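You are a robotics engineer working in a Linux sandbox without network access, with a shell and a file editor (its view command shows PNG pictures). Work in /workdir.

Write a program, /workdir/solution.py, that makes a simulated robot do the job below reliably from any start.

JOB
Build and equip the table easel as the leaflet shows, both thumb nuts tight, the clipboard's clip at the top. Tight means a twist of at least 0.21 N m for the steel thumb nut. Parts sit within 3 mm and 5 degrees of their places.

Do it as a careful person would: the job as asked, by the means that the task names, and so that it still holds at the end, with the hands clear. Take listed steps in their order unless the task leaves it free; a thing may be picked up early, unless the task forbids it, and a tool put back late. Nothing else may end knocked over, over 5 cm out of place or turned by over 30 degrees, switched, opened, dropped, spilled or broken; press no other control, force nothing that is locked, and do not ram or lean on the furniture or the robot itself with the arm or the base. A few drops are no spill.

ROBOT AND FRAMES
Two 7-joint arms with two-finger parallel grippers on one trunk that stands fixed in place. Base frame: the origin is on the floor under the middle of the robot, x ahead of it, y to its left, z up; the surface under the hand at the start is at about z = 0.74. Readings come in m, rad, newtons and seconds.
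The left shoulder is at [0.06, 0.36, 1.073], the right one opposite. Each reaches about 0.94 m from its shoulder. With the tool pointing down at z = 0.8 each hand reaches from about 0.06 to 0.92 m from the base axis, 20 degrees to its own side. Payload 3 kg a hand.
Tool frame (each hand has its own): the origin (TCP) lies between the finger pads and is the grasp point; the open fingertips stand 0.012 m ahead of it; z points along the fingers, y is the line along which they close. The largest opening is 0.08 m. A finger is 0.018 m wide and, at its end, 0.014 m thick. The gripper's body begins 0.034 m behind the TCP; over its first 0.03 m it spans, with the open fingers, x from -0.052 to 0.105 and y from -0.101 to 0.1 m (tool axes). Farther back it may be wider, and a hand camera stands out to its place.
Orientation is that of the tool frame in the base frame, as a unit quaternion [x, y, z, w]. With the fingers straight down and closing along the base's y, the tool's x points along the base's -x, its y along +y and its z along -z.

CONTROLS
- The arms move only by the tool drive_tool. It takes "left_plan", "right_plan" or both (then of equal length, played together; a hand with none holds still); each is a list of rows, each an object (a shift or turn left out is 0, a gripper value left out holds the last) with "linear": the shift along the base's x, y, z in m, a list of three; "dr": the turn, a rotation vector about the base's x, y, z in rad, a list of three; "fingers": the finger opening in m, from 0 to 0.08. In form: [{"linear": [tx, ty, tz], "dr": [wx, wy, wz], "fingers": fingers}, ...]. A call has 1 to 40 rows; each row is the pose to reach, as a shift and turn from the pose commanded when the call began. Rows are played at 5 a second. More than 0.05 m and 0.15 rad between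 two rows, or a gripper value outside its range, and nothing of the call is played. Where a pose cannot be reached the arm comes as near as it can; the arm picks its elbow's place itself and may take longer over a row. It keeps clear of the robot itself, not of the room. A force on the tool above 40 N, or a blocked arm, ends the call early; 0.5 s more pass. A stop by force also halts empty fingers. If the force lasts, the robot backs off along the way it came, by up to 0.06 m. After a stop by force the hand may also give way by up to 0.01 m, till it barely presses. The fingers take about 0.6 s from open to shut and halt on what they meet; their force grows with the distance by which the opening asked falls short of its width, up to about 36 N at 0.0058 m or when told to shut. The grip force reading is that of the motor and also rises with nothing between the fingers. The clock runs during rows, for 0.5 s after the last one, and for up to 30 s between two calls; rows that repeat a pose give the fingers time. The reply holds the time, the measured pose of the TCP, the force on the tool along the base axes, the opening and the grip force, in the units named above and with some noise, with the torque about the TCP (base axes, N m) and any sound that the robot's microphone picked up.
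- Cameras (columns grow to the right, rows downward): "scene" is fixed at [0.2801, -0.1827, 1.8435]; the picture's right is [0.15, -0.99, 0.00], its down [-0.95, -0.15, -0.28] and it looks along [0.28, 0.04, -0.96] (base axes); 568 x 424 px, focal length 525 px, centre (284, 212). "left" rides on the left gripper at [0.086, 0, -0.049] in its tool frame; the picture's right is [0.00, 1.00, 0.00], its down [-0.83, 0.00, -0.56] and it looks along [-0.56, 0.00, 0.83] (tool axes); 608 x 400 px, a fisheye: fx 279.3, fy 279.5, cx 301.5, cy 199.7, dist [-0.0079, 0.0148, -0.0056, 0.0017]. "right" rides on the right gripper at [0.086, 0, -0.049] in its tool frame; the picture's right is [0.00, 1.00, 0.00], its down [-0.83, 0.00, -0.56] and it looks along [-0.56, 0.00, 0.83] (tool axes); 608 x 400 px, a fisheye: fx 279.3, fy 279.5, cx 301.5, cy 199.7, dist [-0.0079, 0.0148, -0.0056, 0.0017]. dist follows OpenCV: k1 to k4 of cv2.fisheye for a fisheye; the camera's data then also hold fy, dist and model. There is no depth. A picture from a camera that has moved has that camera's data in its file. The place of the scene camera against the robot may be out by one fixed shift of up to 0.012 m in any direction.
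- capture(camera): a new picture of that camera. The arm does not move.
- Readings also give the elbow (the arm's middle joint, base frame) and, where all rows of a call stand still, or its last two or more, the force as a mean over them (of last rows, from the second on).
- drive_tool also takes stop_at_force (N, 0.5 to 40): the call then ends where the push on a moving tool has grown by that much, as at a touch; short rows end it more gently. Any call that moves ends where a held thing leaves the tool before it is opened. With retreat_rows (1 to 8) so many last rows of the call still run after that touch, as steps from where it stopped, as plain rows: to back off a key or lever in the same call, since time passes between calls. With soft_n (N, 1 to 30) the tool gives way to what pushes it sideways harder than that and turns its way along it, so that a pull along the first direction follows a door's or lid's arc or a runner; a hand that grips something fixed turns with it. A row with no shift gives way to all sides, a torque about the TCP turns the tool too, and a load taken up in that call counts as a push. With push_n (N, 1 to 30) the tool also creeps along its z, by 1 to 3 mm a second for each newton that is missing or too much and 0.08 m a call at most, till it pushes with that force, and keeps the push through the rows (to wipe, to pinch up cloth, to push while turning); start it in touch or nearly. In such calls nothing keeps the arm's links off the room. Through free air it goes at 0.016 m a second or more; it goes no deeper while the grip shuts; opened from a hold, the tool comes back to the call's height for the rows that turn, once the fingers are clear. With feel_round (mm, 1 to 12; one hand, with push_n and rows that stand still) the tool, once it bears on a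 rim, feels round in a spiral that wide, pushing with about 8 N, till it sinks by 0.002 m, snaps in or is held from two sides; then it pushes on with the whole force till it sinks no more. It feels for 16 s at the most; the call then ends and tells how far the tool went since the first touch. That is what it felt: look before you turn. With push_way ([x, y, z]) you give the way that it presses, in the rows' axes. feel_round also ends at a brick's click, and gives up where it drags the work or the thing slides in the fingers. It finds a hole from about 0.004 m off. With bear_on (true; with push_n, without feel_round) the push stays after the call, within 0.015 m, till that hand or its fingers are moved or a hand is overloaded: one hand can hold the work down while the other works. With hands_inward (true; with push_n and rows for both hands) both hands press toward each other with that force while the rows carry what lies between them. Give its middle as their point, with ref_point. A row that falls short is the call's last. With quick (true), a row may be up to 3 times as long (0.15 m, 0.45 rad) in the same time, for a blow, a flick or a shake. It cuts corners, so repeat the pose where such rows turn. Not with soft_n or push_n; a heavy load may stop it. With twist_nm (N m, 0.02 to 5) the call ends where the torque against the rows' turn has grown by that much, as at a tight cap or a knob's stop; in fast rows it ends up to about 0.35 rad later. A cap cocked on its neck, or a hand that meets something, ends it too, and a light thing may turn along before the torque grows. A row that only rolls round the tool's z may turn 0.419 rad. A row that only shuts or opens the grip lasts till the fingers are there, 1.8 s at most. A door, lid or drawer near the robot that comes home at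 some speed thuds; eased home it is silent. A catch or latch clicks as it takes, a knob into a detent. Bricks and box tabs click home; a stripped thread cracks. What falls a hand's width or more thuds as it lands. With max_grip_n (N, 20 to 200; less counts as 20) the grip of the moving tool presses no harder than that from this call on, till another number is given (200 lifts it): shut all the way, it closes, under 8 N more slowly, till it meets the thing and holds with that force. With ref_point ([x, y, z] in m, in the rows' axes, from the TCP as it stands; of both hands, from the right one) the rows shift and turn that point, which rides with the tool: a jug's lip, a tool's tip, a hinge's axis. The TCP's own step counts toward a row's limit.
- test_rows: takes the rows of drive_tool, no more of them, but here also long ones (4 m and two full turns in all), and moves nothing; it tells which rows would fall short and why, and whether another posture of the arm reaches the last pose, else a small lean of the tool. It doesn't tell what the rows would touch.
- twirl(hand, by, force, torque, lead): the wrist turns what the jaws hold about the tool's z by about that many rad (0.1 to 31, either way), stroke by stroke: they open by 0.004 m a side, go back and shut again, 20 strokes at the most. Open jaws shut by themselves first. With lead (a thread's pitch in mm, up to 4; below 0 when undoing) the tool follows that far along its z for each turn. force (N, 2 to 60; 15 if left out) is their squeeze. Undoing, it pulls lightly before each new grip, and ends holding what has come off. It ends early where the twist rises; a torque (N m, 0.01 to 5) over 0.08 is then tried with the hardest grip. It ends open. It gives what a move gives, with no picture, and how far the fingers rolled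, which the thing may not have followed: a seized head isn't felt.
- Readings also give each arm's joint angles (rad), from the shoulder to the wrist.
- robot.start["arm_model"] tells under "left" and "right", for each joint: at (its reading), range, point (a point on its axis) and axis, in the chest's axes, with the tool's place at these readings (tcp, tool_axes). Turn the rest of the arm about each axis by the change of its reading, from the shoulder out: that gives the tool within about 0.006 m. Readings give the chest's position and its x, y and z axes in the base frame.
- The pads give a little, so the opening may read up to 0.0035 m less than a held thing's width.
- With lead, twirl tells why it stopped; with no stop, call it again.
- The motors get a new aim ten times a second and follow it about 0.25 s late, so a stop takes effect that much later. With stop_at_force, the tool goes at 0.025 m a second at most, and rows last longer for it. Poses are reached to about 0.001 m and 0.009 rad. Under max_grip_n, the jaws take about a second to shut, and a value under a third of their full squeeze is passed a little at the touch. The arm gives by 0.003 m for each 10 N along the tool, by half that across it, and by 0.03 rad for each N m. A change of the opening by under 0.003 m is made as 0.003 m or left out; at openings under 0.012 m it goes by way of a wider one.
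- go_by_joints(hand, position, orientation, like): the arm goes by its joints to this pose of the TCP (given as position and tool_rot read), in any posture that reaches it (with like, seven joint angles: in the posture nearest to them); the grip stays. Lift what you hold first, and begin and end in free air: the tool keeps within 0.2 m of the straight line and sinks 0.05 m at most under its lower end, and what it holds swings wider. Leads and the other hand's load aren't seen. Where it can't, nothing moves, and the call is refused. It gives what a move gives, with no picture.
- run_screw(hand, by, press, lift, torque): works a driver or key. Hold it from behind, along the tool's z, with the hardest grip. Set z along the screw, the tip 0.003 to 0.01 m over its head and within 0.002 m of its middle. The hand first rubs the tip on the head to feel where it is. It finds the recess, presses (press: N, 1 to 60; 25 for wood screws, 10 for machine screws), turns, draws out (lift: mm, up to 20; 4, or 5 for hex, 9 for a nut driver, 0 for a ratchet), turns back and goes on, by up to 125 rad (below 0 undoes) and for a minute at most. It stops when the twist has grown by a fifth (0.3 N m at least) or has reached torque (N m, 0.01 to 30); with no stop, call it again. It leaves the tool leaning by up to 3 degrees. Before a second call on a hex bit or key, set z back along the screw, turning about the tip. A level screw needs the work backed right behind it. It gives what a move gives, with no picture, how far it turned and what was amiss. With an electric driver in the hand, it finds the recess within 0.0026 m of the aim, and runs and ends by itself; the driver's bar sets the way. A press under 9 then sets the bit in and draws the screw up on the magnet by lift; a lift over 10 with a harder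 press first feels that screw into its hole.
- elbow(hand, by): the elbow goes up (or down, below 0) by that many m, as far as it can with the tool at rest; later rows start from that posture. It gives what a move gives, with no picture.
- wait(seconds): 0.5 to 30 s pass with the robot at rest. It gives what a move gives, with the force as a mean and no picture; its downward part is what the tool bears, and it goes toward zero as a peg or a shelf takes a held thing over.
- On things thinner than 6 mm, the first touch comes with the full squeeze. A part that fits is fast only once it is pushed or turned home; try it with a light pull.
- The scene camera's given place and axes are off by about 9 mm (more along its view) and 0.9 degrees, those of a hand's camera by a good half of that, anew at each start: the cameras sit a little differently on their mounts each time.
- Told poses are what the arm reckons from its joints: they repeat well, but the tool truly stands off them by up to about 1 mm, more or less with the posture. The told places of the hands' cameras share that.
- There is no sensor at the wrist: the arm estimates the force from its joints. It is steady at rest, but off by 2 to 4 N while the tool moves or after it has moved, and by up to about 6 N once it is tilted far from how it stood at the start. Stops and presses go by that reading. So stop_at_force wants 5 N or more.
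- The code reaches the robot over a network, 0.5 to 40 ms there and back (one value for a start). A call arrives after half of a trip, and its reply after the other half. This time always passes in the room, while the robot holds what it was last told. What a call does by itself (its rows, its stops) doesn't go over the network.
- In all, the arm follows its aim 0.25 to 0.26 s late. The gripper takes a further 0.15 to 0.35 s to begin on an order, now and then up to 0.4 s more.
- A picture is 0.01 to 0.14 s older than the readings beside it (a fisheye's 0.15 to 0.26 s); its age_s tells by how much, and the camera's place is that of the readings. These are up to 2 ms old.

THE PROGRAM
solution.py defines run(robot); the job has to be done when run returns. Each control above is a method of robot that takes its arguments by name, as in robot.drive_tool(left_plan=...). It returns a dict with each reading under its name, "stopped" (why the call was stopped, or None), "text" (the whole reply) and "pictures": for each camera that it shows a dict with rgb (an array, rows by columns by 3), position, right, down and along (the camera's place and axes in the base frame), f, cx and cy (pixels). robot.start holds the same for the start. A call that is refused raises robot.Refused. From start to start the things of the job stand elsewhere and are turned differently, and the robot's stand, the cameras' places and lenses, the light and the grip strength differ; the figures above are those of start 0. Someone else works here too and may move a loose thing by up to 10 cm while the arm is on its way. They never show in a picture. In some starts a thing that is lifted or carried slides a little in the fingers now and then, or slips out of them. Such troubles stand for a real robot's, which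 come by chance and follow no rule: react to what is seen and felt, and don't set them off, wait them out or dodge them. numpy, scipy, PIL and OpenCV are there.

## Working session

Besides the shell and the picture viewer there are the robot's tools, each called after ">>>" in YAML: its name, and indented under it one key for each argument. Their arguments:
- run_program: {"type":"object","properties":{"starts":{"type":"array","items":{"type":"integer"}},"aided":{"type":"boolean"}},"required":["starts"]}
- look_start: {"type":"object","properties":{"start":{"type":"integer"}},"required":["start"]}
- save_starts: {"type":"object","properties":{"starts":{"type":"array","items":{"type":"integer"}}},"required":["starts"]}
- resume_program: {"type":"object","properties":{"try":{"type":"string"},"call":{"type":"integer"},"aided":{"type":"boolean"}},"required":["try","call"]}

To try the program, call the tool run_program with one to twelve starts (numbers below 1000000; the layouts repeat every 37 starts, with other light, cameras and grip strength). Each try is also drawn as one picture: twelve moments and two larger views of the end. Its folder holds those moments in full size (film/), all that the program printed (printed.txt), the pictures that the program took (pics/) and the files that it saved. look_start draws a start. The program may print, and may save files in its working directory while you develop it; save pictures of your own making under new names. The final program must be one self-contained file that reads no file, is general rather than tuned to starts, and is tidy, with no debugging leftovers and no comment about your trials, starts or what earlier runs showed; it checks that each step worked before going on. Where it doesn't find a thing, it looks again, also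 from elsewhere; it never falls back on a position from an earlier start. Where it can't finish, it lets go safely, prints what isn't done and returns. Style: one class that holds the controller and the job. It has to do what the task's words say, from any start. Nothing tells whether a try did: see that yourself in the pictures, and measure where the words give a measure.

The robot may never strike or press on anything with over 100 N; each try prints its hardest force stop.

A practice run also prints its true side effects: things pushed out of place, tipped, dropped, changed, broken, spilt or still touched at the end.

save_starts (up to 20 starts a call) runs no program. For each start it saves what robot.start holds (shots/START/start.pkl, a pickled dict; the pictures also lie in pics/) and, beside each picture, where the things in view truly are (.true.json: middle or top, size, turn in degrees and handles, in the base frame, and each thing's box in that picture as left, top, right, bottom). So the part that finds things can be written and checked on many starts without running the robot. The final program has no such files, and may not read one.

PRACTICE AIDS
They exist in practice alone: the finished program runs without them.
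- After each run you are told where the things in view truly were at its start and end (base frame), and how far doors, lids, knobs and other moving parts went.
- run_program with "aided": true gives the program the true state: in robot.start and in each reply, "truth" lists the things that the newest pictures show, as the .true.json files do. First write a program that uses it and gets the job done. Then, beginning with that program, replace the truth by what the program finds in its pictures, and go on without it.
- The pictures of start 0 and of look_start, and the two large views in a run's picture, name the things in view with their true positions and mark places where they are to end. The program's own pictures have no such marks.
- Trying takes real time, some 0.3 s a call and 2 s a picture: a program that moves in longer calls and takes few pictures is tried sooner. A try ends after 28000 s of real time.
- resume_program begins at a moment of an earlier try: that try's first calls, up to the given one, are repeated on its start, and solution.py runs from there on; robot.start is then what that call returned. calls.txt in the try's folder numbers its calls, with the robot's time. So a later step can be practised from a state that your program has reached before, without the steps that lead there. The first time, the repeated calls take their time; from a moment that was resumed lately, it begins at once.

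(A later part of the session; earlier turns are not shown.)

```bash
cd /workdir; cat src/d_arm.py src/d_grips.py src/d_stances.py
```

```text
# ---------------------------------------------------------------- arms and hands

DOWN = pose(rotation=np.diag([-1.0, 1.0, -1.0]))
OPEN = 0.08
TIP = 12.3


def box_skin(xs, ys, zs, pitch):
    """Points on the faces of a box given in millimetres."""
    points = grid(*(np.linspace(a, b, int(np.ceil((b - a) / pitch)) + 1) for a, b in (xs, ys, zs)))
    return points[np.any((points == points.min(0)) | (points == points.max(0)), 1)] * MM


def fingertip_shape():
    """The outlines of the black pads of the open hand."""
    lines = [((8.7, 49.4, -4), (8.7, 49.25, 9), (0, -1, 0)), ((8.7, 42.5, 9.9), (8.7, 48.5, 9.9), (0, 0, -1)),
             ((7, 48.2, -5.5), (-7, 48.2, -5.5), (0, -1, 0)), ((-8.7, 40.5, -5.2), (-8.7, 47.5, -5.4), (0, 0, 1)),
             ((-8.7, 39.9, -5), (-8.7, 39.9, 0.5), (0, 1, 0))]
    edges = np.vstack([line(a, b, 1.2, dark) for a, b, dark in lines])
    return shape([], [edges, edges * [*np.tile([1, -1, 1], 3), -1]])


FINGERTIPS = fingertip_shape()
PALM = hull(np.vstack([grid((-20, 20), (-101, 101), [-34]), grid((-28, 28), (-103, 103), (-48, -100))]) * MM)
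BODY_SKIN = np.vstack([box_skin((-20, 20), (-101, 101), (-48, -34), 7), box_skin((-31, 31), (-103, 103), (-100, -48), 9),
                       box_skin((-52, -28), (-17, 17), (-75, -40), 8), box_skin((30, 105), (-20, 20), (-78, -34), 8),
                       *(ring_points(52, z, 24) for z in range(-200, -99, 14))])
FINGER_SKIN = np.vstack([box_skin((-9, 9), (0, 14), (-6, 9), 3.6), box_skin((-10, 10), (8, 20), (-15, -8), 5),
                         box_skin((-10.5, 10.5), (12, 26.5), (-34, -17), 5.5)])
TIP_SKIN = grid(np.linspace(-8.7, 8.7, 5), np.linspace(0, 13, 5), [TIP]) * MM
BALL = unit(grid(*[steps(2, 1)] * 3)[np.abs(grid(*[steps(2, 1)] * 3)).max(1) == 2])


def both_fingers(points, opening):
    points = points + (0, opening / 2, 0)
    return np.vstack([points, points * (1, -1, 1)])


def finger_solids(opening):
    tip = grid((-9, 9), (0, 14), (-6.5, TIP))
    shank = np.vstack([grid((-9, 9), (6, 14), [-5]), grid((-10.5, 10.5), (12, 26.5), (-24, -35))])
    return [hull(half) for corners in (tip, shank) for half in np.split(both_fingers(corners * MM, opening), 2)]


def posture(arm, T):
    """How an arm with its elbow up stands for a tool pose, or for an array of them."""
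    def across(v, axis):
        return unit(v - axis * np.sum(v * axis, -1, keepdims=True))

    upper, lower = 0.3266, 0.3928
    axis = T[..., :3, 2]
    flange = T[..., :3, 3] - 0.207 * axis - arm.shoulder
    outward = across(flange * (1, 1, 0), axis)
    for _ in range(5):
        wrist = flange - 0.088 * outward
        stretch = norm(wrist, axis=-1, keepdims=True)
        dip = 0.212 + np.arccos(np.clip((stretch ** 2 + lower ** 2 - upper ** 2) / (2 * stretch * lower), -1, 1))
        forearm = unit(wrist) * np.cos(dip) - across(UP, unit(wrist)) * np.sin(dip)
        outward = unit(outward + 2 * across(forearm, axis))
    roll = arm.side * np.arctan2(np.sum(np.cross(outward, T[..., :3, 0]) * axis, -1), -np.sum(outward * T[..., :3, 0], -1))
    swivel = np.sum(unit(np.cross(UP, wrist)) * np.cross(outward, axis), -1)
    return Record(wrist=wrist + arm.shoulder, forearm=forearm, stretch=stretch[..., 0], roll=wrap(roll + 0.785),
                  bend=np.arccos(np.sum(forearm * axis, -1)), swivel=np.arccos(np.clip(swivel, -1, 1)))


def strain(arm, T):
    """How near a tool pose takes the arm to its limits: nil well inside them, infinite beyond."""
    p = posture(arm, T)
    shares = np.array([(p.stretch - 0.66) / 0.05, (0.55 - p.bend) / 0.3, (np.abs(p.roll) - 2.0) / 0.6,
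                       (p.swivel - 0.9) / 0.7, (0.36 - p.stretch) / 0.08, (-arm.side * T[..., 1, 3] - 0.15) / 0.18])
    return np.where(shares.max(0) > 1, np.inf, np.sum(np.maximum(shares, 0) ** 2, 0))


def arm_skin(arm, T):
    """Points on the hand's body, the wrist and the forearm's end."""
    p = posture(arm, T)
    return np.vstack([apply(T, BODY_SKIN)] + [p.wrist - back * p.forearm + 0.075 * BALL for back in (0, 0.07, 0.14)])


def leeway(arm, T, opening, solids, limit=11 * MM):
    """What the hand has to spare from the solids, beyond the least that it needs; below zero it would touch."""
    if clearance(apply(T, both_fingers(TIP_SKIN, opening)), solids, MM) < 0.2 * MM:
        return -1.0
    fingers = clearance(apply(T, both_fingers(FINGER_SKIN, opening)), solids, limit + 1.2 * MM) - 1.2 * MM
    return fingers if fingers < 0 else min(fingers, clearance(arm_skin(arm, T), solids, limit + 3 * MM) - 3 * MM)


def tool_pose(position, axis, heading):
    """The tool pointing along an axis; with the heading nil its camera is on the robot's side."""
    return pose(position) @ align(-UP, axis) @ turn(z=heading) @ DOWN


def heading_of(arm, T):
    """A pose's heading, counted so that the wrist turns between any two headings without meeting its stop."""
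    heading = yaw_of(align(T[:3, 2], -UP) @ T @ DOWN)
    return heading + 2 * np.pi * np.round((radial(arm, T[:3, 3]) + arm.side * (posture(arm, T).roll - 0.785) - heading) / (2 * np.pi))


def radial(arm, point):
    return np.arctan2(point[1] - arm.shoulder[1], point[0] - arm.shoulder[0])


def blend(arm, A, B, share, turn_share):
    """The pose a share of the way from A to B, turned by another share; a cup in the hand tilts no more than it must."""
    a, b = heading_of(arm, A), heading_of(arm, B)
    mean = A + turn_share * (B - A)
    T = tool_pose((A + share * (B - A))[:3, 3], unit(mean[:3, 2]), a + turn_share * (b - a))
    if arm.load and arm.load.kind in CUPS:
        T = about(T[:3, 3], align((T @ arm.load.in_hand)[:3, 2], unit((mean @ arm.load.in_hand)[:3, 2]))) @ T
    return T


def between(arm, A, B, stride, swing=0.13):
    """Poses that lead from A to B, the latter included."""
    angle = abs(heading_of(arm, B) - heading_of(arm, A)) + angle_between(A[:3, 2], B[:3, 2])
    count = np.ceil(max(norm(B[:3, 3] - A[:3, 3]) / stride, angle / swing, 1))
    return [blend(arm, A, B, t, t) for t in np.arange(1, count + 1) / count]


def paced(poses, strides):
    """Rows along the poses, each no longer than the stride that is given for its place."""
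    moves = np.array([untwist(inv(A) @ B) for A, B in zip(poses, poses[1:])])
    lengths, angles = norm(moves[:, :3], axis=1), norm(moves[:, 3:], axis=1)
    durations = np.maximum((lengths + 0.1 * angles) / np.minimum(strides[1:], strides[:-1]), angles / 0.13)
    times = np.r_[0, np.cumsum(durations + 1e-6)]
    places = np.interp(np.linspace(0, times[-1], int(times[-1]) + 2)[1:-1], times, np.arange(len(poses)))
    return [poses[int(p)] @ twist(moves[int(p)] * (p % 1)) for p in places] + poses[-1:]
# ---------------------------------------------------------------- grips and seats

def grips(width, spots, headings, leans=range(-36, 37, 6), force=36, cost=0.0, back=0.0):
    """Tool poses in a part's frame.

    A spot is (x, y, height of the fingertips) in mm; the first is the best.  The TCP stays back from it by so many mm.
    """
    rows = []
    for rank, (x, y, z) in enumerate(spots):
        for heading, lean in grid(headings, leans):
            height = z + (TIP - back) * np.cos(lean * DEG) + 9 * abs(np.sin(lean * DEG))
            rows.append(Record(T=place(x, y, height, heading) @ turn(y=lean * DEG) @ DOWN @ shift(z=-back * MM), force=force,
                               width=width * MM, cost=cost + 0.25 * np.sqrt(rank) + (lean / 24) ** 2))
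    return rows


def skew_grips(width, height, depths, leans):
    """Grips for a round part that lies on its side: the fingertips reach so deep past a point on its axis."""
    return [Record(T=place(0, 0, height, heading) @ turn(y=side * lean * DEG) @ DOWN @ shift(z=(depth - TIP) * MM),
                   force=36, width=width * MM, cost=2 + lean / 45 + (7 - depth) / 4)
            for depth, lean, side, heading in grid(depths, leans, (-1, 1), (0, 180))]


def overturned(kind):
    return about(middle_of(kind), turn(y=np.pi))


ALL_ROUND = np.arange(0, 360, 15)
CHEEK_SPOTS = [(10, 0, 42), (10, 0, 50)]
STRIP_SPOTS = [(0, y, z) for z in (-2, 1) for y in (0, -20, 20, -40, 40)]
GRIPS = {"cheek": grips(12, CHEEK_SPOTS, [180]) + grips(12, CHEEK_SPOTS, [0], cost=0.8),
         "bar": grips(24, STRIP_SPOTS, (-90, 90)),
         "slat": grips(28, STRIP_SPOTS, (-90, 90)),
         "ledge": grips(32, STRIP_SPOTS, (-90, 90)),
         "washer": grips(22, [(0, 0, 0.9)], ALL_ROUND, range(-24, 25, 12)),
         "nut": grips(26.6, [(0, 0, 6.5), (0, 0, 2)], ALL_ROUND, range(-36, 37, 12))
         + skew_grips(26.6, 11.5, (7, 3), (45, 54, 70, 90, 105))
         + [Record(**{**vars(grip), "T": overturned("nut") @ grip.T})
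            for grip in grips(26.6, [(0, 0, 0.8)], ALL_ROUND, (-50, 0, 50), back=5)],
         "peg": grips(13.6, [(0, 0, 12), (0, 0, 16)], ALL_ROUND, range(-36, 37, 12))
         + skew_grips(13.6, 17, [-0.7], [45]) + skew_grips(13.6, 18.3, [0.7], [54])
         + skew_grips(13.6, 16, (5.3, 3), (75, 83, 90, 97, 105)),
         "clipboard": grips(9.5, [(58.2, 0, 10)], (-90, 90)) + grips(29, [(58.2, 0, 10)], (0, 180), range(-42, 43, 6), cost=0.5),
         "tape": grips(54, [(0, 0, 3), (0, 0, 8)], ALL_ROUND, range(-24, 25, 12), force=25),
         **{kind: grips(50, [(0, 0, 24), (0, 0, 30)], ALL_ROUND, range(-24, 25, 8), force=20) for kind in CUPS}}
# Tilts at which a part may be let go, each with the tilt at which it then comes to rest.
SETTLING = {"nut": ((0, 0), (24, 0), (90, 90), (108, 90)), "peg": ((0, 0), (90, 90))}
# Poses to drag a flat part: the shut fingers press on its top; the ledge is pinched by its lip, however the hand leans.
DRAGS = {"washer": grips(0, [(0, 0, 5), *ring_points(4.5, 5, 8) / MM], ALL_ROUND, range(-24, 25, 12)),
         "clipboard": grips(0, [(x, 0, 4.8) for x in (-10, -25)], (0, 180), range(-48, 49, 6)),
         **{kind: grips(0, [(0, y, z) for y in (0, 20, -20, 42, -42)], (0, 180, -12, 168, 12, 192), range(-48, 49, 6))
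            for kind, z in (("bar", 12), ("slat", 10))},
         "ledge": [Record(T=place(-13, y, 26) @ turn(y=-lean * DEG) @ turn(z=heading * DEG) @ DOWN, width=30 * MM,
                          cost=(lean / 12) ** 2 + abs(y) / 100)
                   for y, lean, heading in grid(steps(105, 21), np.arange(0, 31, 3), (-90, 90))]}
# Grips by which the plate is slid: on the wall between its recesses, or on a cheek.
HANDLES = {"plate": grips(24, [(-40, -164, -10)], (-90, 90), range(-30, 31, 10)),
           "cheek": grips(12, [(-55, 0, 18), (10, 0, 42)], (0, 180), range(-30, 31, 10))}


def alike(kind):
    """The turns that leave a part as it was."""
    angles = ALL_ROUND if kind in ROUND else (0, 180) if kind in ("bar", "slat") else (0,)
    return [place(yaw=a) for a in angles]


def make_joint(name, kind, seat, entry, hosts=()):
    """A part's place in the plate's frame, how far it sinks in there (mm), and the joints that carry it."""
    return Record(name=name, kind=kind, seat=seat, entry=entry * MM, hosts=hosts)


CHEEKS = ("left cheek", "right cheek")
SIDES = (("left", 1), ("right", -1))
JOINTS = [*(make_joint(f"{name} cheek", "cheek", place(0, 70 * side), 11) for name, side in SIDES),
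          make_joint("clamp bar", "bar", place(STUD_X, 0, 16), STUD_TOP - 16),
          *(make_joint(f"{name} washer", "washer", place(STUD_X, STUD_Y * side, 28), STUD_TOP - 28) for name, side in SIDES),
          *(make_joint(f"{name} nut", "nut", place(STUD_X, STUD_Y * side, 39), STUD_TOP - 39) for name, side in SIDES),
          make_joint("middle slat", "slat", on_slope(DOWELS[1]), 7.5, CHEEKS),
          make_joint("top slat", "slat", on_slope(DOWELS[2]), 7.5, CHEEKS),
          make_joint("ledge", "ledge", on_slope(DOWELS[0]), 7.5, CHEEKS),
          *(make_joint(f"{name} peg", "peg", on_slope(DOWELS[2]) @ place(0, 107 * side, 1), 9, ("top slat",)) for name, side in SIDES),
          make_joint("clipboard", "clipboard", on_slope(DOWELS[0]) @ place(62.5, 0, 10), 18, ("ledge",)),
          make_joint("tape", "tape", place(80, -164), 20),
          make_joint("yellow cup", "yellow cup", place(-2, -164, -12), 12),
          make_joint("blue cup", "blue cup", place(-78, -164, -12), 12)]
NUT_SEAT, NUT_GRIP, PITCH = 33 * MM, 19.5 * MM, 1.0 * MM
NUT_JOINTS = [joint for joint in JOINTS if joint.kind == "nut"]
# ---------------------------------------------------------------- stances of the plate
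# Where the studs or the post are out of reach, the plate is slid and turned on the mat for a while.

STANCE_AXES = np.arange(-180, 16, 5), np.arange(-100, 61, 5), np.arange(-5, 91, 2.5)
STANCES = np.array([place(x, y, 0, yaw) for x, y, yaw in grid(*STANCE_AXES)]).reshape(*map(len, STANCE_AXES), 4, 4)
STRIDES = norm(grid(*[(-1, 0, 1)] * 3), axis=1).reshape(3, 3, 3)
PLATE_RIM = rectangle((-112, 124.6), (-198, 122), 0, 8)[:, :3]
# Points of the plate that must stay over the mat, since parts are pressed in there.
PLATE_LOADS = np.array([(x * MM, y * MM, 0, 1) for x, y in ((STUD_X, STUD_Y), (38, 107), (-50, 0), (-40, -164))])


def stance_of(T):
    return np.r_[T[:2, 3] / MM, yaw_of(T) / DEG]


def nearest_stance(T):
    return tuple(np.abs(axis - value).argmin() for axis, value in zip(STANCE_AXES, stance_of(T)))


def in_plate_way(plates, T, kind):
    """For each pose of the plate, whether a round thing at T is too near it."""
    offset = apply(T, middle_of(kind))[:2] - plates[..., :2, 3]
    local = np.einsum("...ji,...j->...i", plates[..., :2, :2], offset) - PLATE.solids[0].middle[:2]
    outside = np.maximum(np.abs(local) - np.ptp(PLATE_RIM, axis=0)[:2] / 2, 0)
    radius = SHAPES[kind].solids[0].radius if T[2, 2] < 0.99 else np.abs(SHAPES[kind].edges[:, 0]).max()
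    return norm(outside, axis=-1) < radius + 7 * MM


def wrenching(way, point):
    """The largest twist that a hand at a point of the plate needs to slide it along a way, for each newton of its friction."""
    centre, spread = np.array([6, -25, 0]) * MM, 0.11
    moves = np.array([untwist(pose(-centre) @ inv(A) @ B @ pose(centre)) for A, B in zip(way, way[1:])])
    forces = unit(moves[:, [0, 1, 5]] * (1, 1, spread))
    return np.abs(spread * forces[:, 2] + np.cross(centre - point, forces * (1, 1, 0))[:, 2]).max()


def plate_way(cost, goal, start):
    """Poses that lead from the start to a stance, down the slope of the cost and smoothed."""
    padded, cells = np.pad(cost, 1, constant_values=np.inf), [np.array(goal)]
    while cost[tuple(cells[-1])] > 0:
        around = padded[tuple(slice(i, i + 3) for i in cells[-1])] + np.where(STRIDES > 0, STRIDES, np.inf)
        cells.append(cells[-1] + np.unravel_index(around.argmin(), around.shape) - 1)
    way = np.array([[axis[i] for axis, i in zip(STANCE_AXES, cell)] for cell in cells[::-1]])
    way = np.vstack([stance_of(start), ndimage.uniform_filter1d(way, 3, axis=0, mode="nearest")[1:-1], way[-1]])
    return np.array([place(x, y, 0, yaw) for x, y, yaw in way])
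```

```bash
cd /workdir; cat src/e_control.py
```

```text
# ---------------------------------------------------------------- the robot and its job

class EaselJob:
    """Drives the robot, keeps track of the parts and builds the easel.

    A step that fails raises RuntimeError with the reason.
    """

    def __init__(self, robot):
        self.robot = robot
        start = robot.start
        self.arms = []
        for name, side in (("left", 1), ("right", -1)):
            shoulder = start["chest position"] + np.array(start["arm_model"][name]["point"][0]) @ start["chest axes"]
            self.arms.append(Record(name=name, side=side, shoulder=shoulder, load=None, parked=False))
        self.stand = self.plate = None
        self.things, self.lost, self.doubted, self.astray, self.restored, self.tight = [], [], [], [], [], set()
        self.ready = self.checked = False
        self.note(start)
        for arm in self.arms:
            arm.mount = inv(arm.tool) @ make_view(start["pictures"][arm.name]).T

    # ------------------------------------------------------------ moving

    def note(self, reply):
        for arm in self.arms:
            rotation = Rotation.from_quat(reply[arm.name + "_tool_rot"]).as_matrix()
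            arm.tool = pose(reply[arm.name + "_position"], rotation)
            arm.opening = reply[arm.name + "_gripper_width"]
            arm.force = np.array(reply[arm.name + "_wrist_force"])
            arm.moment = np.array(reply[arm.name + "_moment"])
            if arm.load:
                arm.load.T = arm.tool @ arm.load.in_hand
        if "thud" in reply.get("heard", ""):
            self.doubt_all()
        return reply

    def drive(self, arm, poses, fingers=None, **options):
        """Plays the poses as rows.  Gives the reason if the arm was stopped."""
        origin, arm.parked = arm.tool, False
        while poses:
            rows = []
            for T in poses[:40]:
                rotation = untwist(T @ inv(origin))[3:]
                if norm(rotation) > 2.9:
                    break
                rows.append({"linear": (T - origin)[:3, 3].tolist(), "dr": rotation.tolist()})
            if fingers is not None:
                rows[0]["fingers"] = float(np.clip(fingers, 0, OPEN))
            reply = self.note(self.robot.drive_tool(**{arm.name + "_plan": rows}, **options))
            origin, poses, fingers = poses[len(rows) - 1], poses[len(rows):], None
            if arm.load and ("left the tool" in str(reply["stopped"]) or arm.opening < arm.load.width - 4 * MM):
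                thing, arm.load = arm.load, None
                self.forget(thing)
                self.go(arm, shift(z=0.03) @ arm.tool, stride=0.01, fingers=thing.width + 0.01)
                raise RuntimeError(f"the {thing.kind} slipped out of the fingers")
            if reply["stopped"]:
                return reply["stopped"]
            if any("out of reach" in key for key in reply):
                return "out of reach"
        return None

    def go(self, arm, *goals, stride=0.04, rest=2, **options):
        """Goes through the goals in straight lines and comes to rest."""
        poses, start = [], arm.tool
        for goal in goals:
            poses += between(arm, start, goal, stride) + [goal]
            start = goal
        return self.drive(arm, poses + [start] * (rest - 1), **options)

    def set_fingers(self, arm, opening, **options):
        self.drive(arm, [arm.tool] * 3, opening, **options)

    def solids(self, *without):
        """All that stands in the way, but for the things named and those in the hands."""
        skip = {id(thing) for thing in (*without, *(arm.load for arm in self.arms))}
        placed = [s for thing in self.things if id(thing) not in skip for s in moved(thing.T, SHAPES[thing.kind].solids)]
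        return moved(self.stand, STAND.solids + [TABLE_TOP]) + moved(self.plate, PLATE.solids) + placed

    def gap(self, arm, T, opening, solids, limit=0.015):
        """What the hand and its load have to spare at a pose, up to a limit."""
        room = leeway(arm, T, opening, solids, limit)
        return min(room, distance(arm.load.kind, T @ arm.load.in_hand, solids, limit)) if arm.load else room

    def skim(self, arm, way, level, opening, solids):
        """The way between its two ends, raised to the level and over all that lies beneath; None if that isn't free or in reach."""
        flat, heights = [shift(z=-T[2, 3]) @ T for T in way], []

        def in_reach(efforts):
            able = np.isfinite(np.r_[strain(arm, way[0]), efforts])
            return len(able) == 1 or able[able.argmax():].all()

        if not in_reach(np.min([strain(arm, shift(z=level + rise) @ np.array(flat)) for rise in (0, 0.05, 0.1)], 0)[2:-2]):
            return None
        ends = [(T, self.gap(arm, T, opening, solids) - 0.5 * MM) for T in (way[0], way[-1])]

        def apart(T, end):
            return norm((T - end)[:3, 3]) + 0.1 * norm(untwist(T @ inv(end))[3:])

        def free(T, margin):
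            return self.gap(arm, T, opening, solids) >= min(margin, *(room + 0.1 * apart(T, end) for end, room in ends))

        for T in flat:
            low, high = level, level if free(shift(z=level) @ T, 13 * MM) else level + 0.192
            while high - low > 4 * MM:
                middle = (low + high) / 2
                low, high = (low, middle) if free(shift(z=middle) @ T, 13 * MM) else (middle, high)
            heights.append(high)
        heights[0], heights[-1] = max(heights[0], way[0][2, 3]), max(heights[-1], way[-1][2, 3])
        steps_apart = np.abs(np.subtract.outer(*[np.arange(len(way))] * 2))
        heights = np.max(np.array(heights) - 0.018 * np.maximum(steps_apart - 1, 0), 1)
        heights = np.minimum(np.maximum.accumulate(heights), np.maximum.accumulate(heights[::-1])[::-1])
        corners = [way[0]] + [shift(z=z) @ T for z, T in zip(heights, flat)] + [way[-1]]
        dense = [T for A, B in zip(corners, corners[1:]) if apart(A, B) > 1e-6 for T in between(arm, A, B, 0.012, 0.065)]
        inner = [T for T in dense if min(apart(T, end) for end, _ in ends) > 0.02]
        if in_reach([strain(arm, T) for T in inner]) and all(free(T, 3 * MM) for T in inner):
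            return dense or [way[-1]]
        return None

    def route(self, arm, goal, opening):
        """A free way to the goal: for an empty hand well above the table, for a load as low as can be."""
        solids, start = self.solids(), arm.tool
        lower, higher = sorted((start[2, 3], goal[2, 3]))
        span = norm((goal - start)[:2, 3])
        levels = [lower] if arm.load else [max(higher, min(self.stand[2, 3] + 0.1, higher + 0.2 * span)), lower]
        for back, swerve, level in grid((0, 0.04, 0.1, 0.2), (0, 0.5, -0.5), levels):
            found = []
            for share in (0.5, 0.9, 0.1) if arm.load and not swerve else (0.5,):
                middle = blend(arm, start, goal, 0.5, share)
                middle = about(middle[:3, 3], turn(z=swerve)) @ middle
                middle[:2, 3] += back * unit((arm.shoulder - middle[:3, 3])[:2])
                way = [start] + between(arm, start, middle, 0.012, 0.065) + between(arm, middle, goal, 0.012, 0.065)
                found.append(self.skim(arm, way, level, opening, solids))
            if any(found):
                return min(filter(None, found), key=lambda poses: sum(T[2, 3] - lower + 0.01 for T in poses))
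        raise RuntimeError(f"the {arm.name} hand has no free way")

    def travel(self, arm, goal, fingers=None):
        """Takes a hand to a pose round all that is known, once the other hand is out of its way."""
        for other in self.arms:
            if other is not arm and not other.parked:
                self.park(other)
        self.follow(arm, goal, fingers)

    def follow(self, arm, goal, fingers=None):
        """Goes along a free way, the slower the less room there is, as the arm cuts corners."""
        opening, solids = max(fingers or 0, arm.opening), self.solids()
        poses = [arm.tool] + self.route(arm, goal, opening)
        strides = [max(6 * MM, self.gap(arm, T, opening, solids, 0.025 if arm.load else 0.045)) for T in poses]
        stopped = self.drive(arm, paced(poses, strides) + [goal] * 3, fingers)
        if stopped:
            raise RuntimeError(f"the {arm.name} hand didn't arrive: {stopped}")

    def park(self, arm):
        self.follow(arm, tool_pose((0.44, 0.52 * arm.side, 1.0), -UP, 0))
        arm.parked = True

    # ------------------------------------------------------------ looking

    def look(self, arm):
        view = make_view(self.robot.capture(camera=arm.name)["pictures"][arm.name])
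        view.tool, view.T = arm.tool, arm.tool @ arm.mount
        view.blinds = moved(arm.tool, finger_solids(arm.opening) + [PALM])
        return view

    def viewpoint(self, arms, target, distance, steep=0.7, unlike=()):
        """An arm and a pose from which its camera sees the target, from above rather, and not along the ways given."""
        solids, options = self.solids(), []
        for arm in arms:
            ray = arm.mount[:3, 2] + 0.15 * arm.mount[:3, 1]
            turns = np.array([turn(z=heading) @ turn(y=lean) @ DOWN for heading, lean in grid(np.arange(0, 360, 30), steps(36, 12)) * DEG])
            ways = turns[:, :3, :3] @ unit(ray)
            turns[:, :3, 3] = target - distance * ways - turns[:, :3, :3] @ arm.mount[:3, 3]
            cost = 2 * strain(arm, turns) + steep * np.arccos(-ways[:, 2].clip(-1, 1)) + np.arccos(-turns[:, 2, 2].clip(-1, 1))
            cost += 0.05 * norm(turns - arm.tool, axis=(1, 2)) + 0.3 * arm.parked + 3 * bool(arm.load)
            cost += sum(4 * np.maximum(0.7 - norm(ways - way, axis=1), 0) for way in unlike)
            options += [(c, arm, T) for c, T in zip(cost, turns) if np.isfinite(c)]
        for _, arm, T in sorted(options, key=lambda option: option[0]):
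            blocked = hidden((T @ arm.mount)[:3, 3], target[None], [s for s in solids if clearance(target[None], [s]) > 3 * MM], 0)
            if not blocked[0] and self.gap(arm, T, OPEN, solids) > 8 * MM:
                return arm, T
        return None

    def look_at(self, target, distance, arms=None, **wishes):
        """A new view of the target; it comes from farther away if need be."""
        for extra in (0, 0.05, 0.12, 0.2):
            found = self.viewpoint(arms or self.arms, np.asarray(target), distance + extra, **wishes)
            if found:
                arm, T = found
                self.travel(arm, T, None if arm.load else OPEN)
                return self.look(arm)
        raise RuntimeError("a place is out of the cameras' reach")

    def find_kit(self):
        """Finds the plate from above, then the cameras' true places on the hands."""
        kit = joined((np.eye(4), PLATE), *((T, SHAPES[kind]) for kind, T in RACKED))
        racked = kit.solids[len(PLATE.solids):]
        for x, y in ((0.46, 0.2), (0.54, 0.3), (0.42, 0.14)):
            views = []
            for arm in self.arms:
                self.go(arm, tool_pose((x, y * arm.side, 1.06), -UP, -0.25 * arm.side), rest=3, fingers=OPEN)
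            for arm in self.arms:
                views.append(self.look(arm))
                self.find_fingertips(arm, views[-1])
            guess = plate_guess(views, 0.765)
            poses = search(views, kit, [guess @ turn(z=a) for a in steps(12, 1.5) * DEG], grid(*[steps(0.06, 0.005)] * 2, [0]), width=2)
            found = best_fit(views, kit, poses, (15, 15, 10, 0.3, 0.3, 2), reaches=(6, 4, 3, 2))
            if found.support > 0.45:
                break
        else:
            raise RuntimeError("the kit wasn't found")
        self.stand = self.plate = levelled(found.T)
        self.things = [Record(kind=kind, T=self.stand @ T, seat=None, joint=None) for kind, T in RACKED + [("leaflet", place(140, -70))]]
        results, seen = [], []
        for arm, view in zip(self.arms, views):
            target = apply(self.plate, (-0.02, 0.04 * arm.side - 0.04, 0))
            shown = [view]
            for _ in range(2):
                shown.append(self.look_at(target, 0.24, [arm], unlike=[v.T[:3, 2] for v in shown[1:]]))
            results.append(calibrate(shown, self.plate, moved(self.plate, racked)))
            if results[-1].support < 0.6:
                raise RuntimeError(f"the {arm.name} camera couldn't be calibrated")
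            arm.mount = results[-1].mount
            seen += shown
        change = levelled((results[0].T + results[1].T) / 2) @ inv(self.stand)
        self.stand = self.plate = change @ self.stand
        for thing in self.things:
            thing.T = change @ thing.T
        poses = [self.stand @ place(170, -70, 0, yaw) for yaw in steps(9, 1.5)]
        poses = search(seen, LEAFLET, poses, grid(steps(0.06, 0.004), steps(0.18, 0.004), [0]), self.solids(self.things[-1]), width=2)
        found = best_fit(seen, LEAFLET, poses, (10, 10, 0.5, 0.1, 0.3, 2), self.solids(self.things[-1]), (6, 4, 3, 2))
        if found.support > 0.5:
            self.things[-1].T = found.T
        self.ready = True

    def find_fingertips(self, arm, view):
        """Shifts the camera on its mount so that the fingertips are where it sees them."""
        bare = Record(**{**vars(view), "blinds": []})
        poses = search([bare], FINGERTIPS, [arm.tool], grid(*[steps(0.021, 0.0015)] * 3), width=2)
        found = best_fit([bare], FINGERTIPS, poses, (3, 3, 3, 0.01, 0.01, 0.5))
        if found.support > 0.6:
            arm.mount = inv(found.T) @ view.T
            view.T = arm.tool @ arm.mount

    # ------------------------------------------------------------ finding loose parts

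    def missing(self):
        wanted = [joint.kind for joint in JOINTS]
        return {kind for kind in wanted if wanted.count(kind) > sum(thing.kind == kind for thing in self.things)}

    def forget(self, thing):
        self.things = [other for other in self.things if other is not thing]
        self.doubted = [other for other in self.doubted if other is not thing]
        self.lost.append(thing)
        if thing.joint:
            self.tight.discard(thing.joint.name)

    def lay(self, thing, T):
        """Notes where a loose thing lies; on the plate it rides along.  A tilted round one gets a level y axis."""
        if thing.kind in ROUND and abs(T[2, 2]) < 0.99:
            T = T @ turn(z=np.arctan2(T[2, 1], T[2, 0]))
        seat = inv(self.plate) @ T
        rides = clearance(apply(seat, middle_of(thing.kind))[None] * (1, 1, 0), PLATE.solids[:1]) < MM
        thing.T, thing.seat, thing.joint = T, seat if rides else None, None

    def adopt(self, kind, found, views):
        """Takes a fit for a missing part if it is sure or if a closer look bears it out."""
        def fits_in(T):
            others = [s for thing in self.things for s in moved(thing.T, SHAPES[thing.kind].solids)]
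            middle = apply(T, middle_of(kind))
            return clearance(middle[None], others) > 2 * MM and clearance(middle[None], self.solids()) > -2 * MM

        if kind not in self.missing() or found.support < 0.55 or not fits_in(found.T):
            return
        spot = apply(found.T, middle_of(kind))
        views = showing(views, spot, self.solids())
        ways = [unit(spot - view.T[:3, 3]) for view in views]
        spread = max((angle_between(a, b) for a in ways for b in ways), default=0)
        if found.support < 0.88 or found.count < 30 or spread < 0.3 or found.T[2, 2] < 0.995:
            closer = []
            for _ in range(2):
                closer.append(self.look_at(spot, 0.16 if kind in ROUND else 0.22, unlike=[view.T[:3, 2] for view in closer]))
                found = (identify(kind, spot, closer, self.solids(), span=8 * MM) if kind in ROUND
                         else fit(closer, SHAPES[kind], found.T, (4, 4, 4, 5, 5, 3), self.solids(), (6, 4, 3, 2, 1.5)))
                self.trace("closer " + kind, closer[0], SHAPES[kind], found, found.T, self.solids())
                if found.support < 0.55:
                    return
            if found.support < 0.7 or found.count < 20 or not fits_in(found.T):
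                return
        self.trace("found", kind, mm(inv(self.stand) @ found.T), round(found.support, 2), round(found.count))
        self.things.append(Record(kind=kind))
        self.lay(self.things[-1], found.T)

    def spot_parts(self, views):
        """Adds the missing parts that the views show: first those that stand upright."""
        for thing in self.lost:
            if thing.kind in self.missing() - ROUND:
                near = sorted(views, key=lambda view: norm((view.T - thing.T)[:3, 3]))[:2]
                for found in sorted(trace_long_part(thing, near, self.solids()), key=lambda found: -found.support)[:4]:
                    self.adopt(thing.kind, found, near)
        for may_tilt, least in ((False, 0.8), (True, 0.55)):
            solids, tried, fits = self.solids(), [], []
            patches = [patch for view in views for patch in strange_patches(view, solids, self.missing() & ROUND)]
            for patch in sorted(patches, key=lambda patch: patch.odds):
                earlier = [other.spot for other in tried if other.kind == patch.kind]
                if len(earlier) < 14 and all(norm(spot - patch.spot) > 8 * MM for spot in earlier):
                    tried.append(patch)
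                    fits.append((patch.kind, identify(patch.kind, patch.spot, showing(views, patch.spot, solids), solids, may_tilt)))
            for kind, found in sorted(fits, key=lambda item: -item[1].support * item[1].count / (item[1].count + 4))[:14]:
                if found.support > least:
                    self.adopt(kind, found, views)

    def find_missing(self):
        """Looks where lost parts were last, then over the whole mat and beyond it."""
        last = [apply(thing.T, middle_of(thing.kind)) for thing in self.lost]
        front = [(-120, -200), (-160, 0), (-150, 200), (-140, 400), (20, 277), (30, -230), (-150, -350)]
        wider = [(120, 420), (-120, 520), (100, 180), (-30, 0), (-210, 100), (-210, -100), (130, -200), (-120, -520), (60, -480)]
        for targets, distance in ((last, 0.2), (last, 0.28), (front, 0.26), (wider, 0.26), (front, 0.2)):
            views = []
            for target in targets if self.missing() else []:
                target = target if len(target) == 3 else apply(self.stand, np.array([*target, MAT]) * MM)
                target = np.r_[target[:2], max(self.stand[2, 3] + MAT * MM, floor_under(target, self.solids()))]
                views.append(self.look_at(target, distance))
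            if views:
                self.spot_parts(views)
        if self.missing():
            raise RuntimeError("not found: " + ", ".join(sorted(self.missing())))
        self.lost = []
```

```bash
cd /workdir; cat src/f_handle.py
```

```text
    # ------------------------------------------------------------ planning

    def jaws_for(self, arm, T, width, solids):
        """The widest useful opening with which the hand can come in to a grip, or None."""
        if all(leeway(arm, T @ shift(z=-back), width + 4 * MM, solids) >= 0 for back in (0, 0.012, 0.03)):
            for spare in (16 * MM, 10 * MM, 6 * MM):
                if all(leeway(arm, T @ shift(z=-back), width + spare, solids) >= 0 for back in (0, 0.012, 0.03)):
                    return width + spare
            return width + 4 * MM
        return None

    def plan(self, thing, goal, start=None, arms=None, without=()):
        """The easiest way for one hand to take a thing and set it down at a goal, or None.

        With a start the thing is taken as lying there.  If it is in a hand, that grip is kept.
        """
        holder = next((arm for arm in self.arms if arm.load is thing and start is None), None)
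        table = [Record(T=inv(thing.in_hand), width=holder.opening, cost=0)] if holder else GRIPS[thing.kind]
        poses = np.array([thing.T if start is None else start] + [goal @ S for S in alike(thing.kind)])
        tools = shift(z=1.5 * MM if holder else 0) @ poses[:, None] @ np.array([grip.T for grip in table])
        slant = np.arccos(-tools[..., 2, 2].clip(-1, 1))
        solids, options, known = self.solids(thing, *without), [], {}
        for arm in [holder] if holder else arms or self.arms:
            effort = strain(arm, tools) + strain(arm, shift(z=0.04) @ tools) + np.where(slant < 64 * DEG, 0.5 * slant ** 2, np.inf)
            total = effort[1:] + (0.1 * norm(tools[1:] - tools[0], axis=(2, 3)) if holder else effort[0])
            total += np.array([grip.cost for grip in table]) + 0.1 * arm.parked
            options += [(total[i, g], arm, i + 1, g) for i, g in np.argwhere(np.isfinite(total))]

        def jaws(arm, i, g):
            key = arm.name, (tools[i, g].round(5) + 0.0).tobytes()
            if key not in known:
                around = solids + moved(poses[i], SHAPES[thing.kind].solids) * (not holder)
                known[key] = self.jaws_for(arm, tools[i, g], table[g].width, around)
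            return known[key]

        for cost, arm, i, g in sorted(options, key=lambda option: option[0]):
            opening = holder.opening if holder else jaws(arm, 0, g)
            if opening and jaws(arm, i, g):
                return Record(cost=cost, thing=thing, arm=arm, grip=table[g], goal=poses[i], jaws=opening, release=jaws(arm, i, g))
        return None

    # ------------------------------------------------------------ measuring

    def in_view(self, *without):
        """All that can hide something from a camera."""
        held = [arm.load for arm in self.arms if arm.load and not any(arm.load is thing for thing in without)]
        return self.solids(*without) + [s for thing in held for s in moved(thing.T, SHAPES[thing.kind].solids)]

    def mounted(self, *names):
        """The parts that are in their joints: all, or those of the joints named."""
        return [thing for thing in self.things if thing.joint and (not names or thing.joint.name in names)]

    def doubt_all(self):
        """Marks for a check all parts that merely lie on the easel and aren't covered by the clipboard."""
        covered = ("middle slat", "top slat") if self.mounted("clipboard") else ()
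        self.doubted = [thing for thing in self.mounted() if thing.joint.hosts and thing.joint.name not in covered]

    def set_plate(self, T):
        self.plate = T
        for thing in self.things:
            if thing.seat is not None:
                thing.T = T @ thing.seat

    def measure_easel(self, view, span=0.015):
        """Corrects the pose of the plate with all that is on it, if the view shows enough of them.

        If it has been pushed it is looked for within the span.
        """
        parts = self.mounted()
        easel = joined((np.eye(4), PLATE), *((thing.seat, SHAPES[thing.kind]) for thing in parts))
        others = [s for s in self.in_view(*parts) if min(norm(s.middle - apply(self.plate, own.middle)) for own in PLATE.solids) > 1e-6]
        if len(visible_edges(view, easel, self.plate, others)) < 120:
            return
        flat, spread = shift(z=self.stand[2, 3] - self.plate[2, 3]) @ levelled(self.plate), (2, 2, 0.8, 0.2, 0.2, 0.7)
        found = fit([view], easel, self.plate, spread, others, (6, 4, 2.5, 1.5), prior=flat)
        if found.support < 0.62:
            pivot = view.tool[:3, 3] if span < 0.02 else flat[:3, 3]
            poses = [about(pivot, turn(z=a)) @ flat for a in steps(10 + 100 * span, 1) * DEG]
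            poses = search([view], easel, poses, grid(*[steps(span, max(1.5 * MM, span / 24))] * 2, [0]), others, 2)
            found = max(found, best_fit([view], easel, poses, spread, others, (5, 3, 2, 1.5)), key=lambda result: result.support)
        self.trace("easel", view, easel, found, self.plate, others)
        if found.support < 0.43:
            self.astray.append(view.T[:3, 2])
            raise RuntimeError("the easel isn't seen where it was")
        if self.plate_offset(found.T) > 0.015:
            self.doubt_all()
        self.astray = []
        self.set_plate(found.T)

    def measure_load(self, arm, view):
        """Corrects the pose of a held part.  It is taken to sit fast unless it has plainly slid or turned between the pads."""
        thing = arm.load
        model, others, loose = joined((thing.in_hand, SHAPES[thing.kind])), self.in_view(thing), (2, 0.5, 1, 0.5, 3, 0.5)
        found = fit([view], model, arm.tool, (0.6, 0.15, 0.12, 0.25, 0.35, 0.3), others, (4, 2.5, 1.5))
        if found.support < 0.8 or norm((found.T - arm.tool)[:3, 3]) > 0.9 * MM:
            shifts = grid(steps(0.016, 0.001), [0], np.arange(-0.004, 0.016, 0.001)) @ arm.tool[:3, :3].T
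            poses = search([view], model, [arm.tool @ turn(y=a) for a in steps(30, 3) * DEG], shifts, others, keep=5)
            for starts, reaches in (([arm.tool], (6, 4, 2.5, 1.5)), (poses, (4, 2.5, 1.5))):
                slid = best_fit([view], model, starts, loose, others, reaches)
                found = slid if slid.support > found.support + 0.06 and slid.count > max(found.count, 12) else found
        self.trace("load", view, model, found, arm.tool, others)
        if found.support < 0.5:
            raise RuntimeError(f"the {thing.kind} isn't seen in the hand")
        thing.T = found.T @ thing.in_hand
        thing.in_hand = inv(arm.tool) @ thing.T

    def measure_thing(self, thing, views, spread=(3, 3, 0.7, 0.7, 0.7, 2), reaches=(6, 4, 2.5, 1.5), least=0.6):
        """Corrects the pose of a thing.  Tells whether it was seen."""
        found = fit(views, SHAPES[thing.kind], thing.T, spread, self.in_view(thing), reaches)
        self.trace(thing.kind, views[0], SHAPES[thing.kind], found, thing.T, self.in_view(thing))
        if found.support > least:
            thing.T = found.T
        return found.support > least

    def check_place(self, thing, arm):
        """Makes sure that a loose thing lies where it is thought to be; else it counts as lost."""
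        if not self.measure_thing(thing, [self.look(arm)]):
            self.forget(thing)
            raise RuntimeError(f"the {thing.kind} isn't where it was")
        self.lay(thing, thing.T)

    def seat_of(self, joint, like=None):
        """Where a joint's part belongs, given where its hosts are; of the equal poses the one most like that given."""
        seat = self.plate @ joint.seat
        hosts = self.mounted(*joint.hosts) if joint.hosts else []
        if hosts:
            offsets, pins = [], []
            for host in hosts:
                nominal = min((self.plate @ host.joint.seat @ S for S in alike(host.kind)), key=lambda T: norm(T - host.T))
                pins.append((0, host.joint.seat[1, 3], 0))
                offsets.append(apply(inv(seat) @ host.T @ inv(nominal) @ seat, pins[-1]) - pins[-1])
            yaw = (offsets[-1][0] - offsets[0][0]) / (pins[0][1] - pins[-1][1]) if len(hosts) > 1 else 0
            seat = seat @ pose(np.mean(offsets, 0)) @ turn(z=yaw)
        if like is not None and joint.kind in ROUND:
            return seat @ turn(z=yaw_of(inv(seat) @ like))
        return seat if like is None else min((seat @ S for S in alike(joint.kind)), key=lambda T: norm(T - like))

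    def measure_seat(self, joint, view):
        """Corrects the poses of the easel and of the parts that carry a joint."""
        self.measure_easel(view)
        for host in self.mounted(*joint.hosts) if joint.hosts else []:
            if self.measure_thing(host, [view], (0.6, 0.6, 0.3, 0.5, 0.2, 0.3), (4, 2.5, 1.5), 0.48):
                host.seat = inv(self.plate) @ host.T
            elif joint.kind == "peg":
                self.doubted.append(host)
                raise RuntimeError(f"the {host.joint.name} isn't seen in its place")

    def measure_joint(self, joint, arm):
        """Measures the held part and, unless that hides it, its seat in the same picture.  Gives the seat."""
        view = self.look(arm)
        if joint.kind != "clipboard":
            self.measure_seat(joint, view)
        self.measure_load(arm, view)
        return self.seat_of(joint, arm.load.T)

    def misfit(self, thing, joint):
        """How far a part is from its seat, as a share of what is allowed."""
        error = untwist(inv(self.seat_of(joint, thing.T)) @ thing.T)
        self.trace("sits", error)
        if joint.kind == "nut":
            error[2] = max(0, error[2] - 3.5 * MM) if error[2] > 0 else min(0, error[2] + joint.seat[2, 3] - NUT_SEAT)
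        return max(norm(error[:3]) / (2.4 * MM), norm(error[3:]) / (4 * DEG))

    def sits_well(self, thing, joint, views):
        """Whether the views show a part in its joint."""
        spread = (1, 1, 1, 1, 1, 1) if len(views) == 1 else (2, 2, 2, 3, 3, 2)
        return self.measure_thing(thing, views, spread) and self.misfit(thing, joint) < 1

    def verify(self, thing, joint, views):
        """Checks that a part is in its joint, with up to two closer looks; else it counts as lost, with all that it carries."""
        expected = thing.T
        for looks in range(3):
            if views and self.sits_well(thing, joint, views):
                seat = inv(self.plate) @ self.seat_of(joint, thing.T)
                thing.joint, thing.seat = joint, thing.seat if joint.name in self.tight else seat
                return self.set_plate(self.plate)
            if looks < 2:
                thing.T, reach = expected, 0.16 if thing.kind in ROUND else 0.24
                views = [self.look_at(apply(expected, middle_of(thing.kind)), reach, unlike=[view.T[:3, 2] for view in views])] + views[:looks]
                self.measure_easel(views[0])
        for other in [thing] + [other for other in self.mounted() if joint.name in other.joint.hosts]:
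            self.forget(other)
        raise RuntimeError(f"the {joint.name} doesn't sit in its place")

    def trace(self, *items):
        pass

    # ------------------------------------------------------------ handling

    def creep(self, arm, goal, force=6, stride=1.5 * MM):
        """Goes slowly to a pose.  Tells whether something stopped the hand."""
        return bool(self.go(arm, goal, stride=stride, rest=2, stop_at_force=force))

    def pick(self, plan):
        arm, grip, thing = plan.arm, plan.grip, plan.thing
        self.travel(arm, thing.T @ grip.T @ shift(z=-0.035), plan.jaws)
        self.check_place(thing, arm)
        goal = thing.T @ grip.T
        self.go(arm, goal @ shift(z=-0.028), rest=1)
        if self.creep(arm, goal, 8, 5 * MM) and norm((arm.tool - goal)[:3, 3]) > 2 * MM:
            self.go(arm, arm.tool @ shift(z=-0.035), stride=0.012)
            self.forget(thing)
            raise RuntimeError(f"the hand met something at the {thing.kind}")
        self.set_fingers(arm, 0, max_grip_n=grip.force)
        if not -4.5 * MM < arm.opening - grip.width < 3 * MM:
            self.release(arm, plan.jaws)
            self.forget(thing)
            raise RuntimeError(f"the {thing.kind} wasn't caught")
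        thing.in_hand = inv(arm.tool) @ thing.T
        thing.in_hand[1, 3] = inv(grip.T)[1, 3]
        arm.load, thing.seat, thing.width, thing.tries = thing, None, arm.opening, 0
        out = thing.T[:3, 2] if thing.T[2, 2] > 0.9 else UP
        self.go(arm, pose(0.018 * out) @ arm.tool, stride=6 * MM, rest=3)
        self.measure_load(arm, self.look(arm))

    def aim(self, arm, goal):
        """The tool's pose that puts its load at a goal."""
        return goal @ inv(arm.load.in_hand)

    def release(self, arm, opening):
        arm.load = None
        self.set_fingers(arm, opening)
        self.go(arm, arm.tool @ shift(z=-0.035), stride=0.012, rest=3)

    def set_down(self, plan):
        """Puts the held thing on a free spot.  If it is let go at a tilt it has to be found anew."""
        arm, thing = plan.arm, plan.thing
        self.travel(arm, self.aim(arm, shift(z=0.016) @ plan.goal))
        self.measure_load(arm, self.look(arm))
        self.go(arm, self.aim(arm, shift(z=0.008) @ plan.goal), stride=5 * MM, rest=1)
        self.creep(arm, self.aim(arm, shift(z=-0.5 * MM) @ plan.goal))
        self.release(arm, plan.release)
        self.lay(thing, plan.goal)
        if plan.goal[2, 2] < 0.99:
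            self.forget(thing)
        else:
            self.check_place(thing, arm)

    def hover(self, joint, arm, above):
        """Brings the held part to a pose given in its seat's frame, measuring both anew after each move.  Gives the seat."""
        for _ in range(5):
            seat = self.measure_joint(joint, arm)
            error = untwist(inv(seat @ above) @ arm.load.T)
            self.trace("error", error)
            if norm(error[:2]) < 0.55 * MM and norm(error[3:]) < 0.7 * DEG and -1.5 * MM < error[2] < 4 * MM:
                break
            if norm(error[3:]) > 5 * DEG and not self.plan(arm.load, seat):
                raise RuntimeError(f"the {joint.kind} has turned in the fingers")
            self.go(arm, self.aim(arm, seat @ above), stride=5 * MM, rest=3)
        return seat

    def press_in(self, joint, arm, seat):
        """Lowers the held part into its seat; where it catches on the rim it is felt in."""
        for force in (6, 9):
            self.creep(arm, self.aim(arm, seat @ shift(z=-MM)), force)
            self.trace("after", untwist(inv(seat) @ arm.load.T), arm.force)
            if (inv(seat) @ arm.load.T)[2, 3] < 1.8 * MM:
                return
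        self.drive(arm, [arm.tool] * 2, push_n=8, push_way=(-seat[:3, 2]).tolist(), feel_round=3)
        self.trace("felt", untwist(inv(seat) @ arm.load.T), self.robot.last["text"][-300:], arm.force)

    def ease_in(self, joint, arm, seat):
        """Lowers a peg step by step, as the slat's free end bears no force.  Gives up as soon as the slat is seen to tip."""
        slat = self.mounted(*joint.hosts)[0]
        fulcrum = seat @ place(0, -np.sign(joint.seat[1, 3]) * 31, -1)
        model, supports = joined((inv(fulcrum) @ slat.T, SHAPES[slat.kind])), []
        for depth in np.array([-0.5, 0.7, 1.9, 3.1, 4.3]) * MM:
            self.go(arm, self.aim(arm, seat @ shift(z=joint.entry - depth)), stride=1.5 * MM, rest=3)
            view, others = self.look(arm), self.in_view(slat)
            found = best_fit([view], model, [fulcrum @ turn(x=a) for a in steps(3, 1.5) * DEG], (0.5, 0.5, 0.15, 2, 0.2, 0.3), others)
            self.trace("tip", view, model, found, fulcrum, others)
            self.trace("step", untwist(inv(seat) @ arm.load.T), arm.force)
            supports.append(found.support)
            if found.support < max(0.4, supports[0] - 0.22) or abs(untwist(inv(fulcrum) @ found.T)[3]) > 1.3 * DEG:
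                self.go(arm, pose((depth + 4 * MM) * seat[:3, 2]) @ arm.tool, stride=MM, rest=3)
                return False
        self.go(arm, self.aim(arm, seat @ shift(z=0.6 * MM)), stride=1.5 * MM, rest=3)
        return True

    def insert(self, joint, plan):
        """Puts the held part into its seat.

        Further tries with a peg are shifted along the line of sight, where the picture tells least.
        The clipboard comes down a little short of the lip and is slid against it.
        """
        arm, thing = plan.arm, plan.thing
        aside = shift(x=2.5 * MM if joint.kind == "clipboard" else 0)
        above = aside @ shift(z=joint.entry + 4 * MM)
        self.travel(arm, self.aim(arm, plan.goal @ above @ shift(z=3 * MM)))
        for offset in np.array([0, 0, 1, -1, 2, -2]) * MM:
            seat = self.hover(joint, arm, above)
            if joint.kind == "peg":
                if self.ease_in(joint, arm, pose(offset * np.cross(arm.tool[:3, 1], -seat[:3, 2])) @ seat):
                    return seat
                continue
            self.press_in(joint, arm, seat @ aside)
            if joint.kind == "clipboard":
                self.go(arm, self.aim(arm, seat @ shift(x=-0.5 * MM)), stride=MM)
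            seat = self.measure_joint(joint, arm)
            error = untwist(inv(seat) @ thing.T)
            self.trace("seated", error)
            if error[2] < (3.5 if joint.kind == "nut" else 2.2) * MM and norm(error[:2]) < 2.5 * MM and norm(error[3:]) < 3 * DEG:
                return seat
            self.go(arm, self.aim(arm, seat @ above @ shift(*error[:2], 2 * MM)), stride=4 * MM, rest=3)
        raise RuntimeError(f"the {joint.name} didn't go into its seat")

    def mount(self, joint, plan):
        """Puts a part into its joint and checks that it sits there."""
        arm, thing = plan.arm, plan.thing
        if not arm.load:
            if joint.kind == "clipboard":
                self.travel(arm, plan.goal @ plan.grip.T @ shift(z=-0.05), OPEN)
                self.measure_seat(joint, self.look(arm))
            self.pick(plan)
            plan = self.plan(thing, self.seat_of(joint))
            if not plan:
                raise RuntimeError(f"the {thing.kind} doesn't lie well in the fingers")
        seat = self.insert(joint, plan)
        self.release(arm, plan.release)
        self.lay(thing, seat)
        views = [] if joint.kind == "clipboard" else [self.look(arm)]
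        for view in views:
            self.measure_easel(view)
        self.verify(thing, joint, views)

    # ------------------------------------------------------------ the nuts

    def stroke(self, arm, axis, solids):
        """The best run of tool poses, in the frame of a nut on an axis, through which a hand can turn it clockwise."""
        best = None
        for lean in (0, 5, -5, 10, -10):
            tools = np.array([place(yaw=-a) @ shift(z=NUT_GRIP) @ turn(y=lean * DEG) @ DOWN for a in np.arange(0, 720, 7.5)])
            effort = strain(arm, axis @ tools)
            able = [np.isfinite(e) and leeway(arm, axis @ T, 36 * MM, solids) >= -MM for e, T in zip(effort[:48], tools)] * 2
            for first in range(48):
                count = (able[first:first + 23] + [False]).index(False)
                if count >= 8:
                    cost = 30 / count + effort[first:first + count].mean() + (lean / 7) ** 2
                    if not best or cost < best.cost:
                        best = Record(cost=cost, arm=arm, tools=tools[first:first + count])
        return best

    def tighten(self, nut):
        """Runs a nut down its stud stroke by stroke.

        It is tight once it stands on its washer and three strokes in a row have at once met a twist well
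        above the one asked for, with a harder one to follow, or once the pads have slipped round it for two turns.
        """
        stud = nut.joint.seat[:2, 3]
        plans = [self.stroke(arm, self.plate @ shift(*stud, NUT_SEAT), self.solids(nut)) for arm in self.arms]
        if not any(plans):
            raise RuntimeError(f"no hand can turn the {nut.joint.name}")
        plan = min(filter(None, plans), key=lambda plan: plan.cost)
        arm, height, firm, slipped, axis = plan.arm, nut.seat[2, 3], 0, 0.0, None
        self.trace("stroke", arm.name, len(plan.tools), mm(plan.tools[0] @ DOWN))
        self.travel(arm, self.plate @ shift(*stud, height + 0.02) @ plan.tools[0], 36 * MM)
        for _ in range(70):
            view = self.look(arm)
            self.measure_easel(view)
            if not self.measure_thing(nut, [view], (0.3, 0.3, 0.7 if axis is not None else 2, 0.1, 0.1, 0), (5, 3, 2, 1.5)):
                self.release(arm, 36 * MM)
                self.doubted.append(nut)
                raise RuntimeError(f"the {nut.joint.name} isn't seen on its stud")
            height = np.clip((inv(self.plate) @ nut.T)[2, 3], NUT_SEAT, STUD_TOP * MM)
            nut.seat = shift(*stud, height)
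            if height < NUT_SEAT + 1.5 * MM and (firm > 3 or slipped > 4 * np.pi):
                break
            if axis is None or norm(apply(self.plate, (*stud, 0))[:2] - axis[:2, 3]) > 2 * MM:
                axis = self.plate @ shift(*stud) if axis is None else pose(apply(self.plate, (*stud, 0)), axis[:3, :3])
                self.go(arm, axis @ shift(z=height) @ plan.tools[0], stride=5 * MM)
            self.set_fingers(arm, 0, max_grip_n=200)
            start = heading_of(arm, arm.tool)
            rows = [axis @ shift(z=max(NUT_SEAT, height - 0.5 * MM) - 0.02 * i * PITCH) @ T for i, T in enumerate(plan.tools[1:])]
            stopped = self.drive(arm, rows[:7] if firm else rows, twist_nm=(0.3, 0.3, 0.42, 0.55)[firm % 4])
            turned = start - heading_of(arm, arm.tool)
            self.trace("turned", round(turned, 2), round(height / MM, 1), arm.moment[2], bool(stopped), firm, round(slipped, 1))
            firm = firm % 4 + 1 if firm == 3 or stopped and turned < 0.8 else 0
            slipped += turned * (height < NUT_SEAT + 0.7 * MM)
            self.drive(arm, [arm.tool] * 2, 36 * MM)
            nut.seat = shift(*stud, max(NUT_SEAT, height - PITCH * turned / (2 * np.pi)))
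            self.go(arm, axis @ shift(z=nut.seat[2, 3]) @ plan.tools[0], rest=3)
        else:
            raise RuntimeError(f"the {nut.joint.name} didn't get tight")
        self.tight.add(nut.joint.name)
        self.go(arm, shift(z=0.03) @ arm.tool, stride=0.01, rest=3)
```

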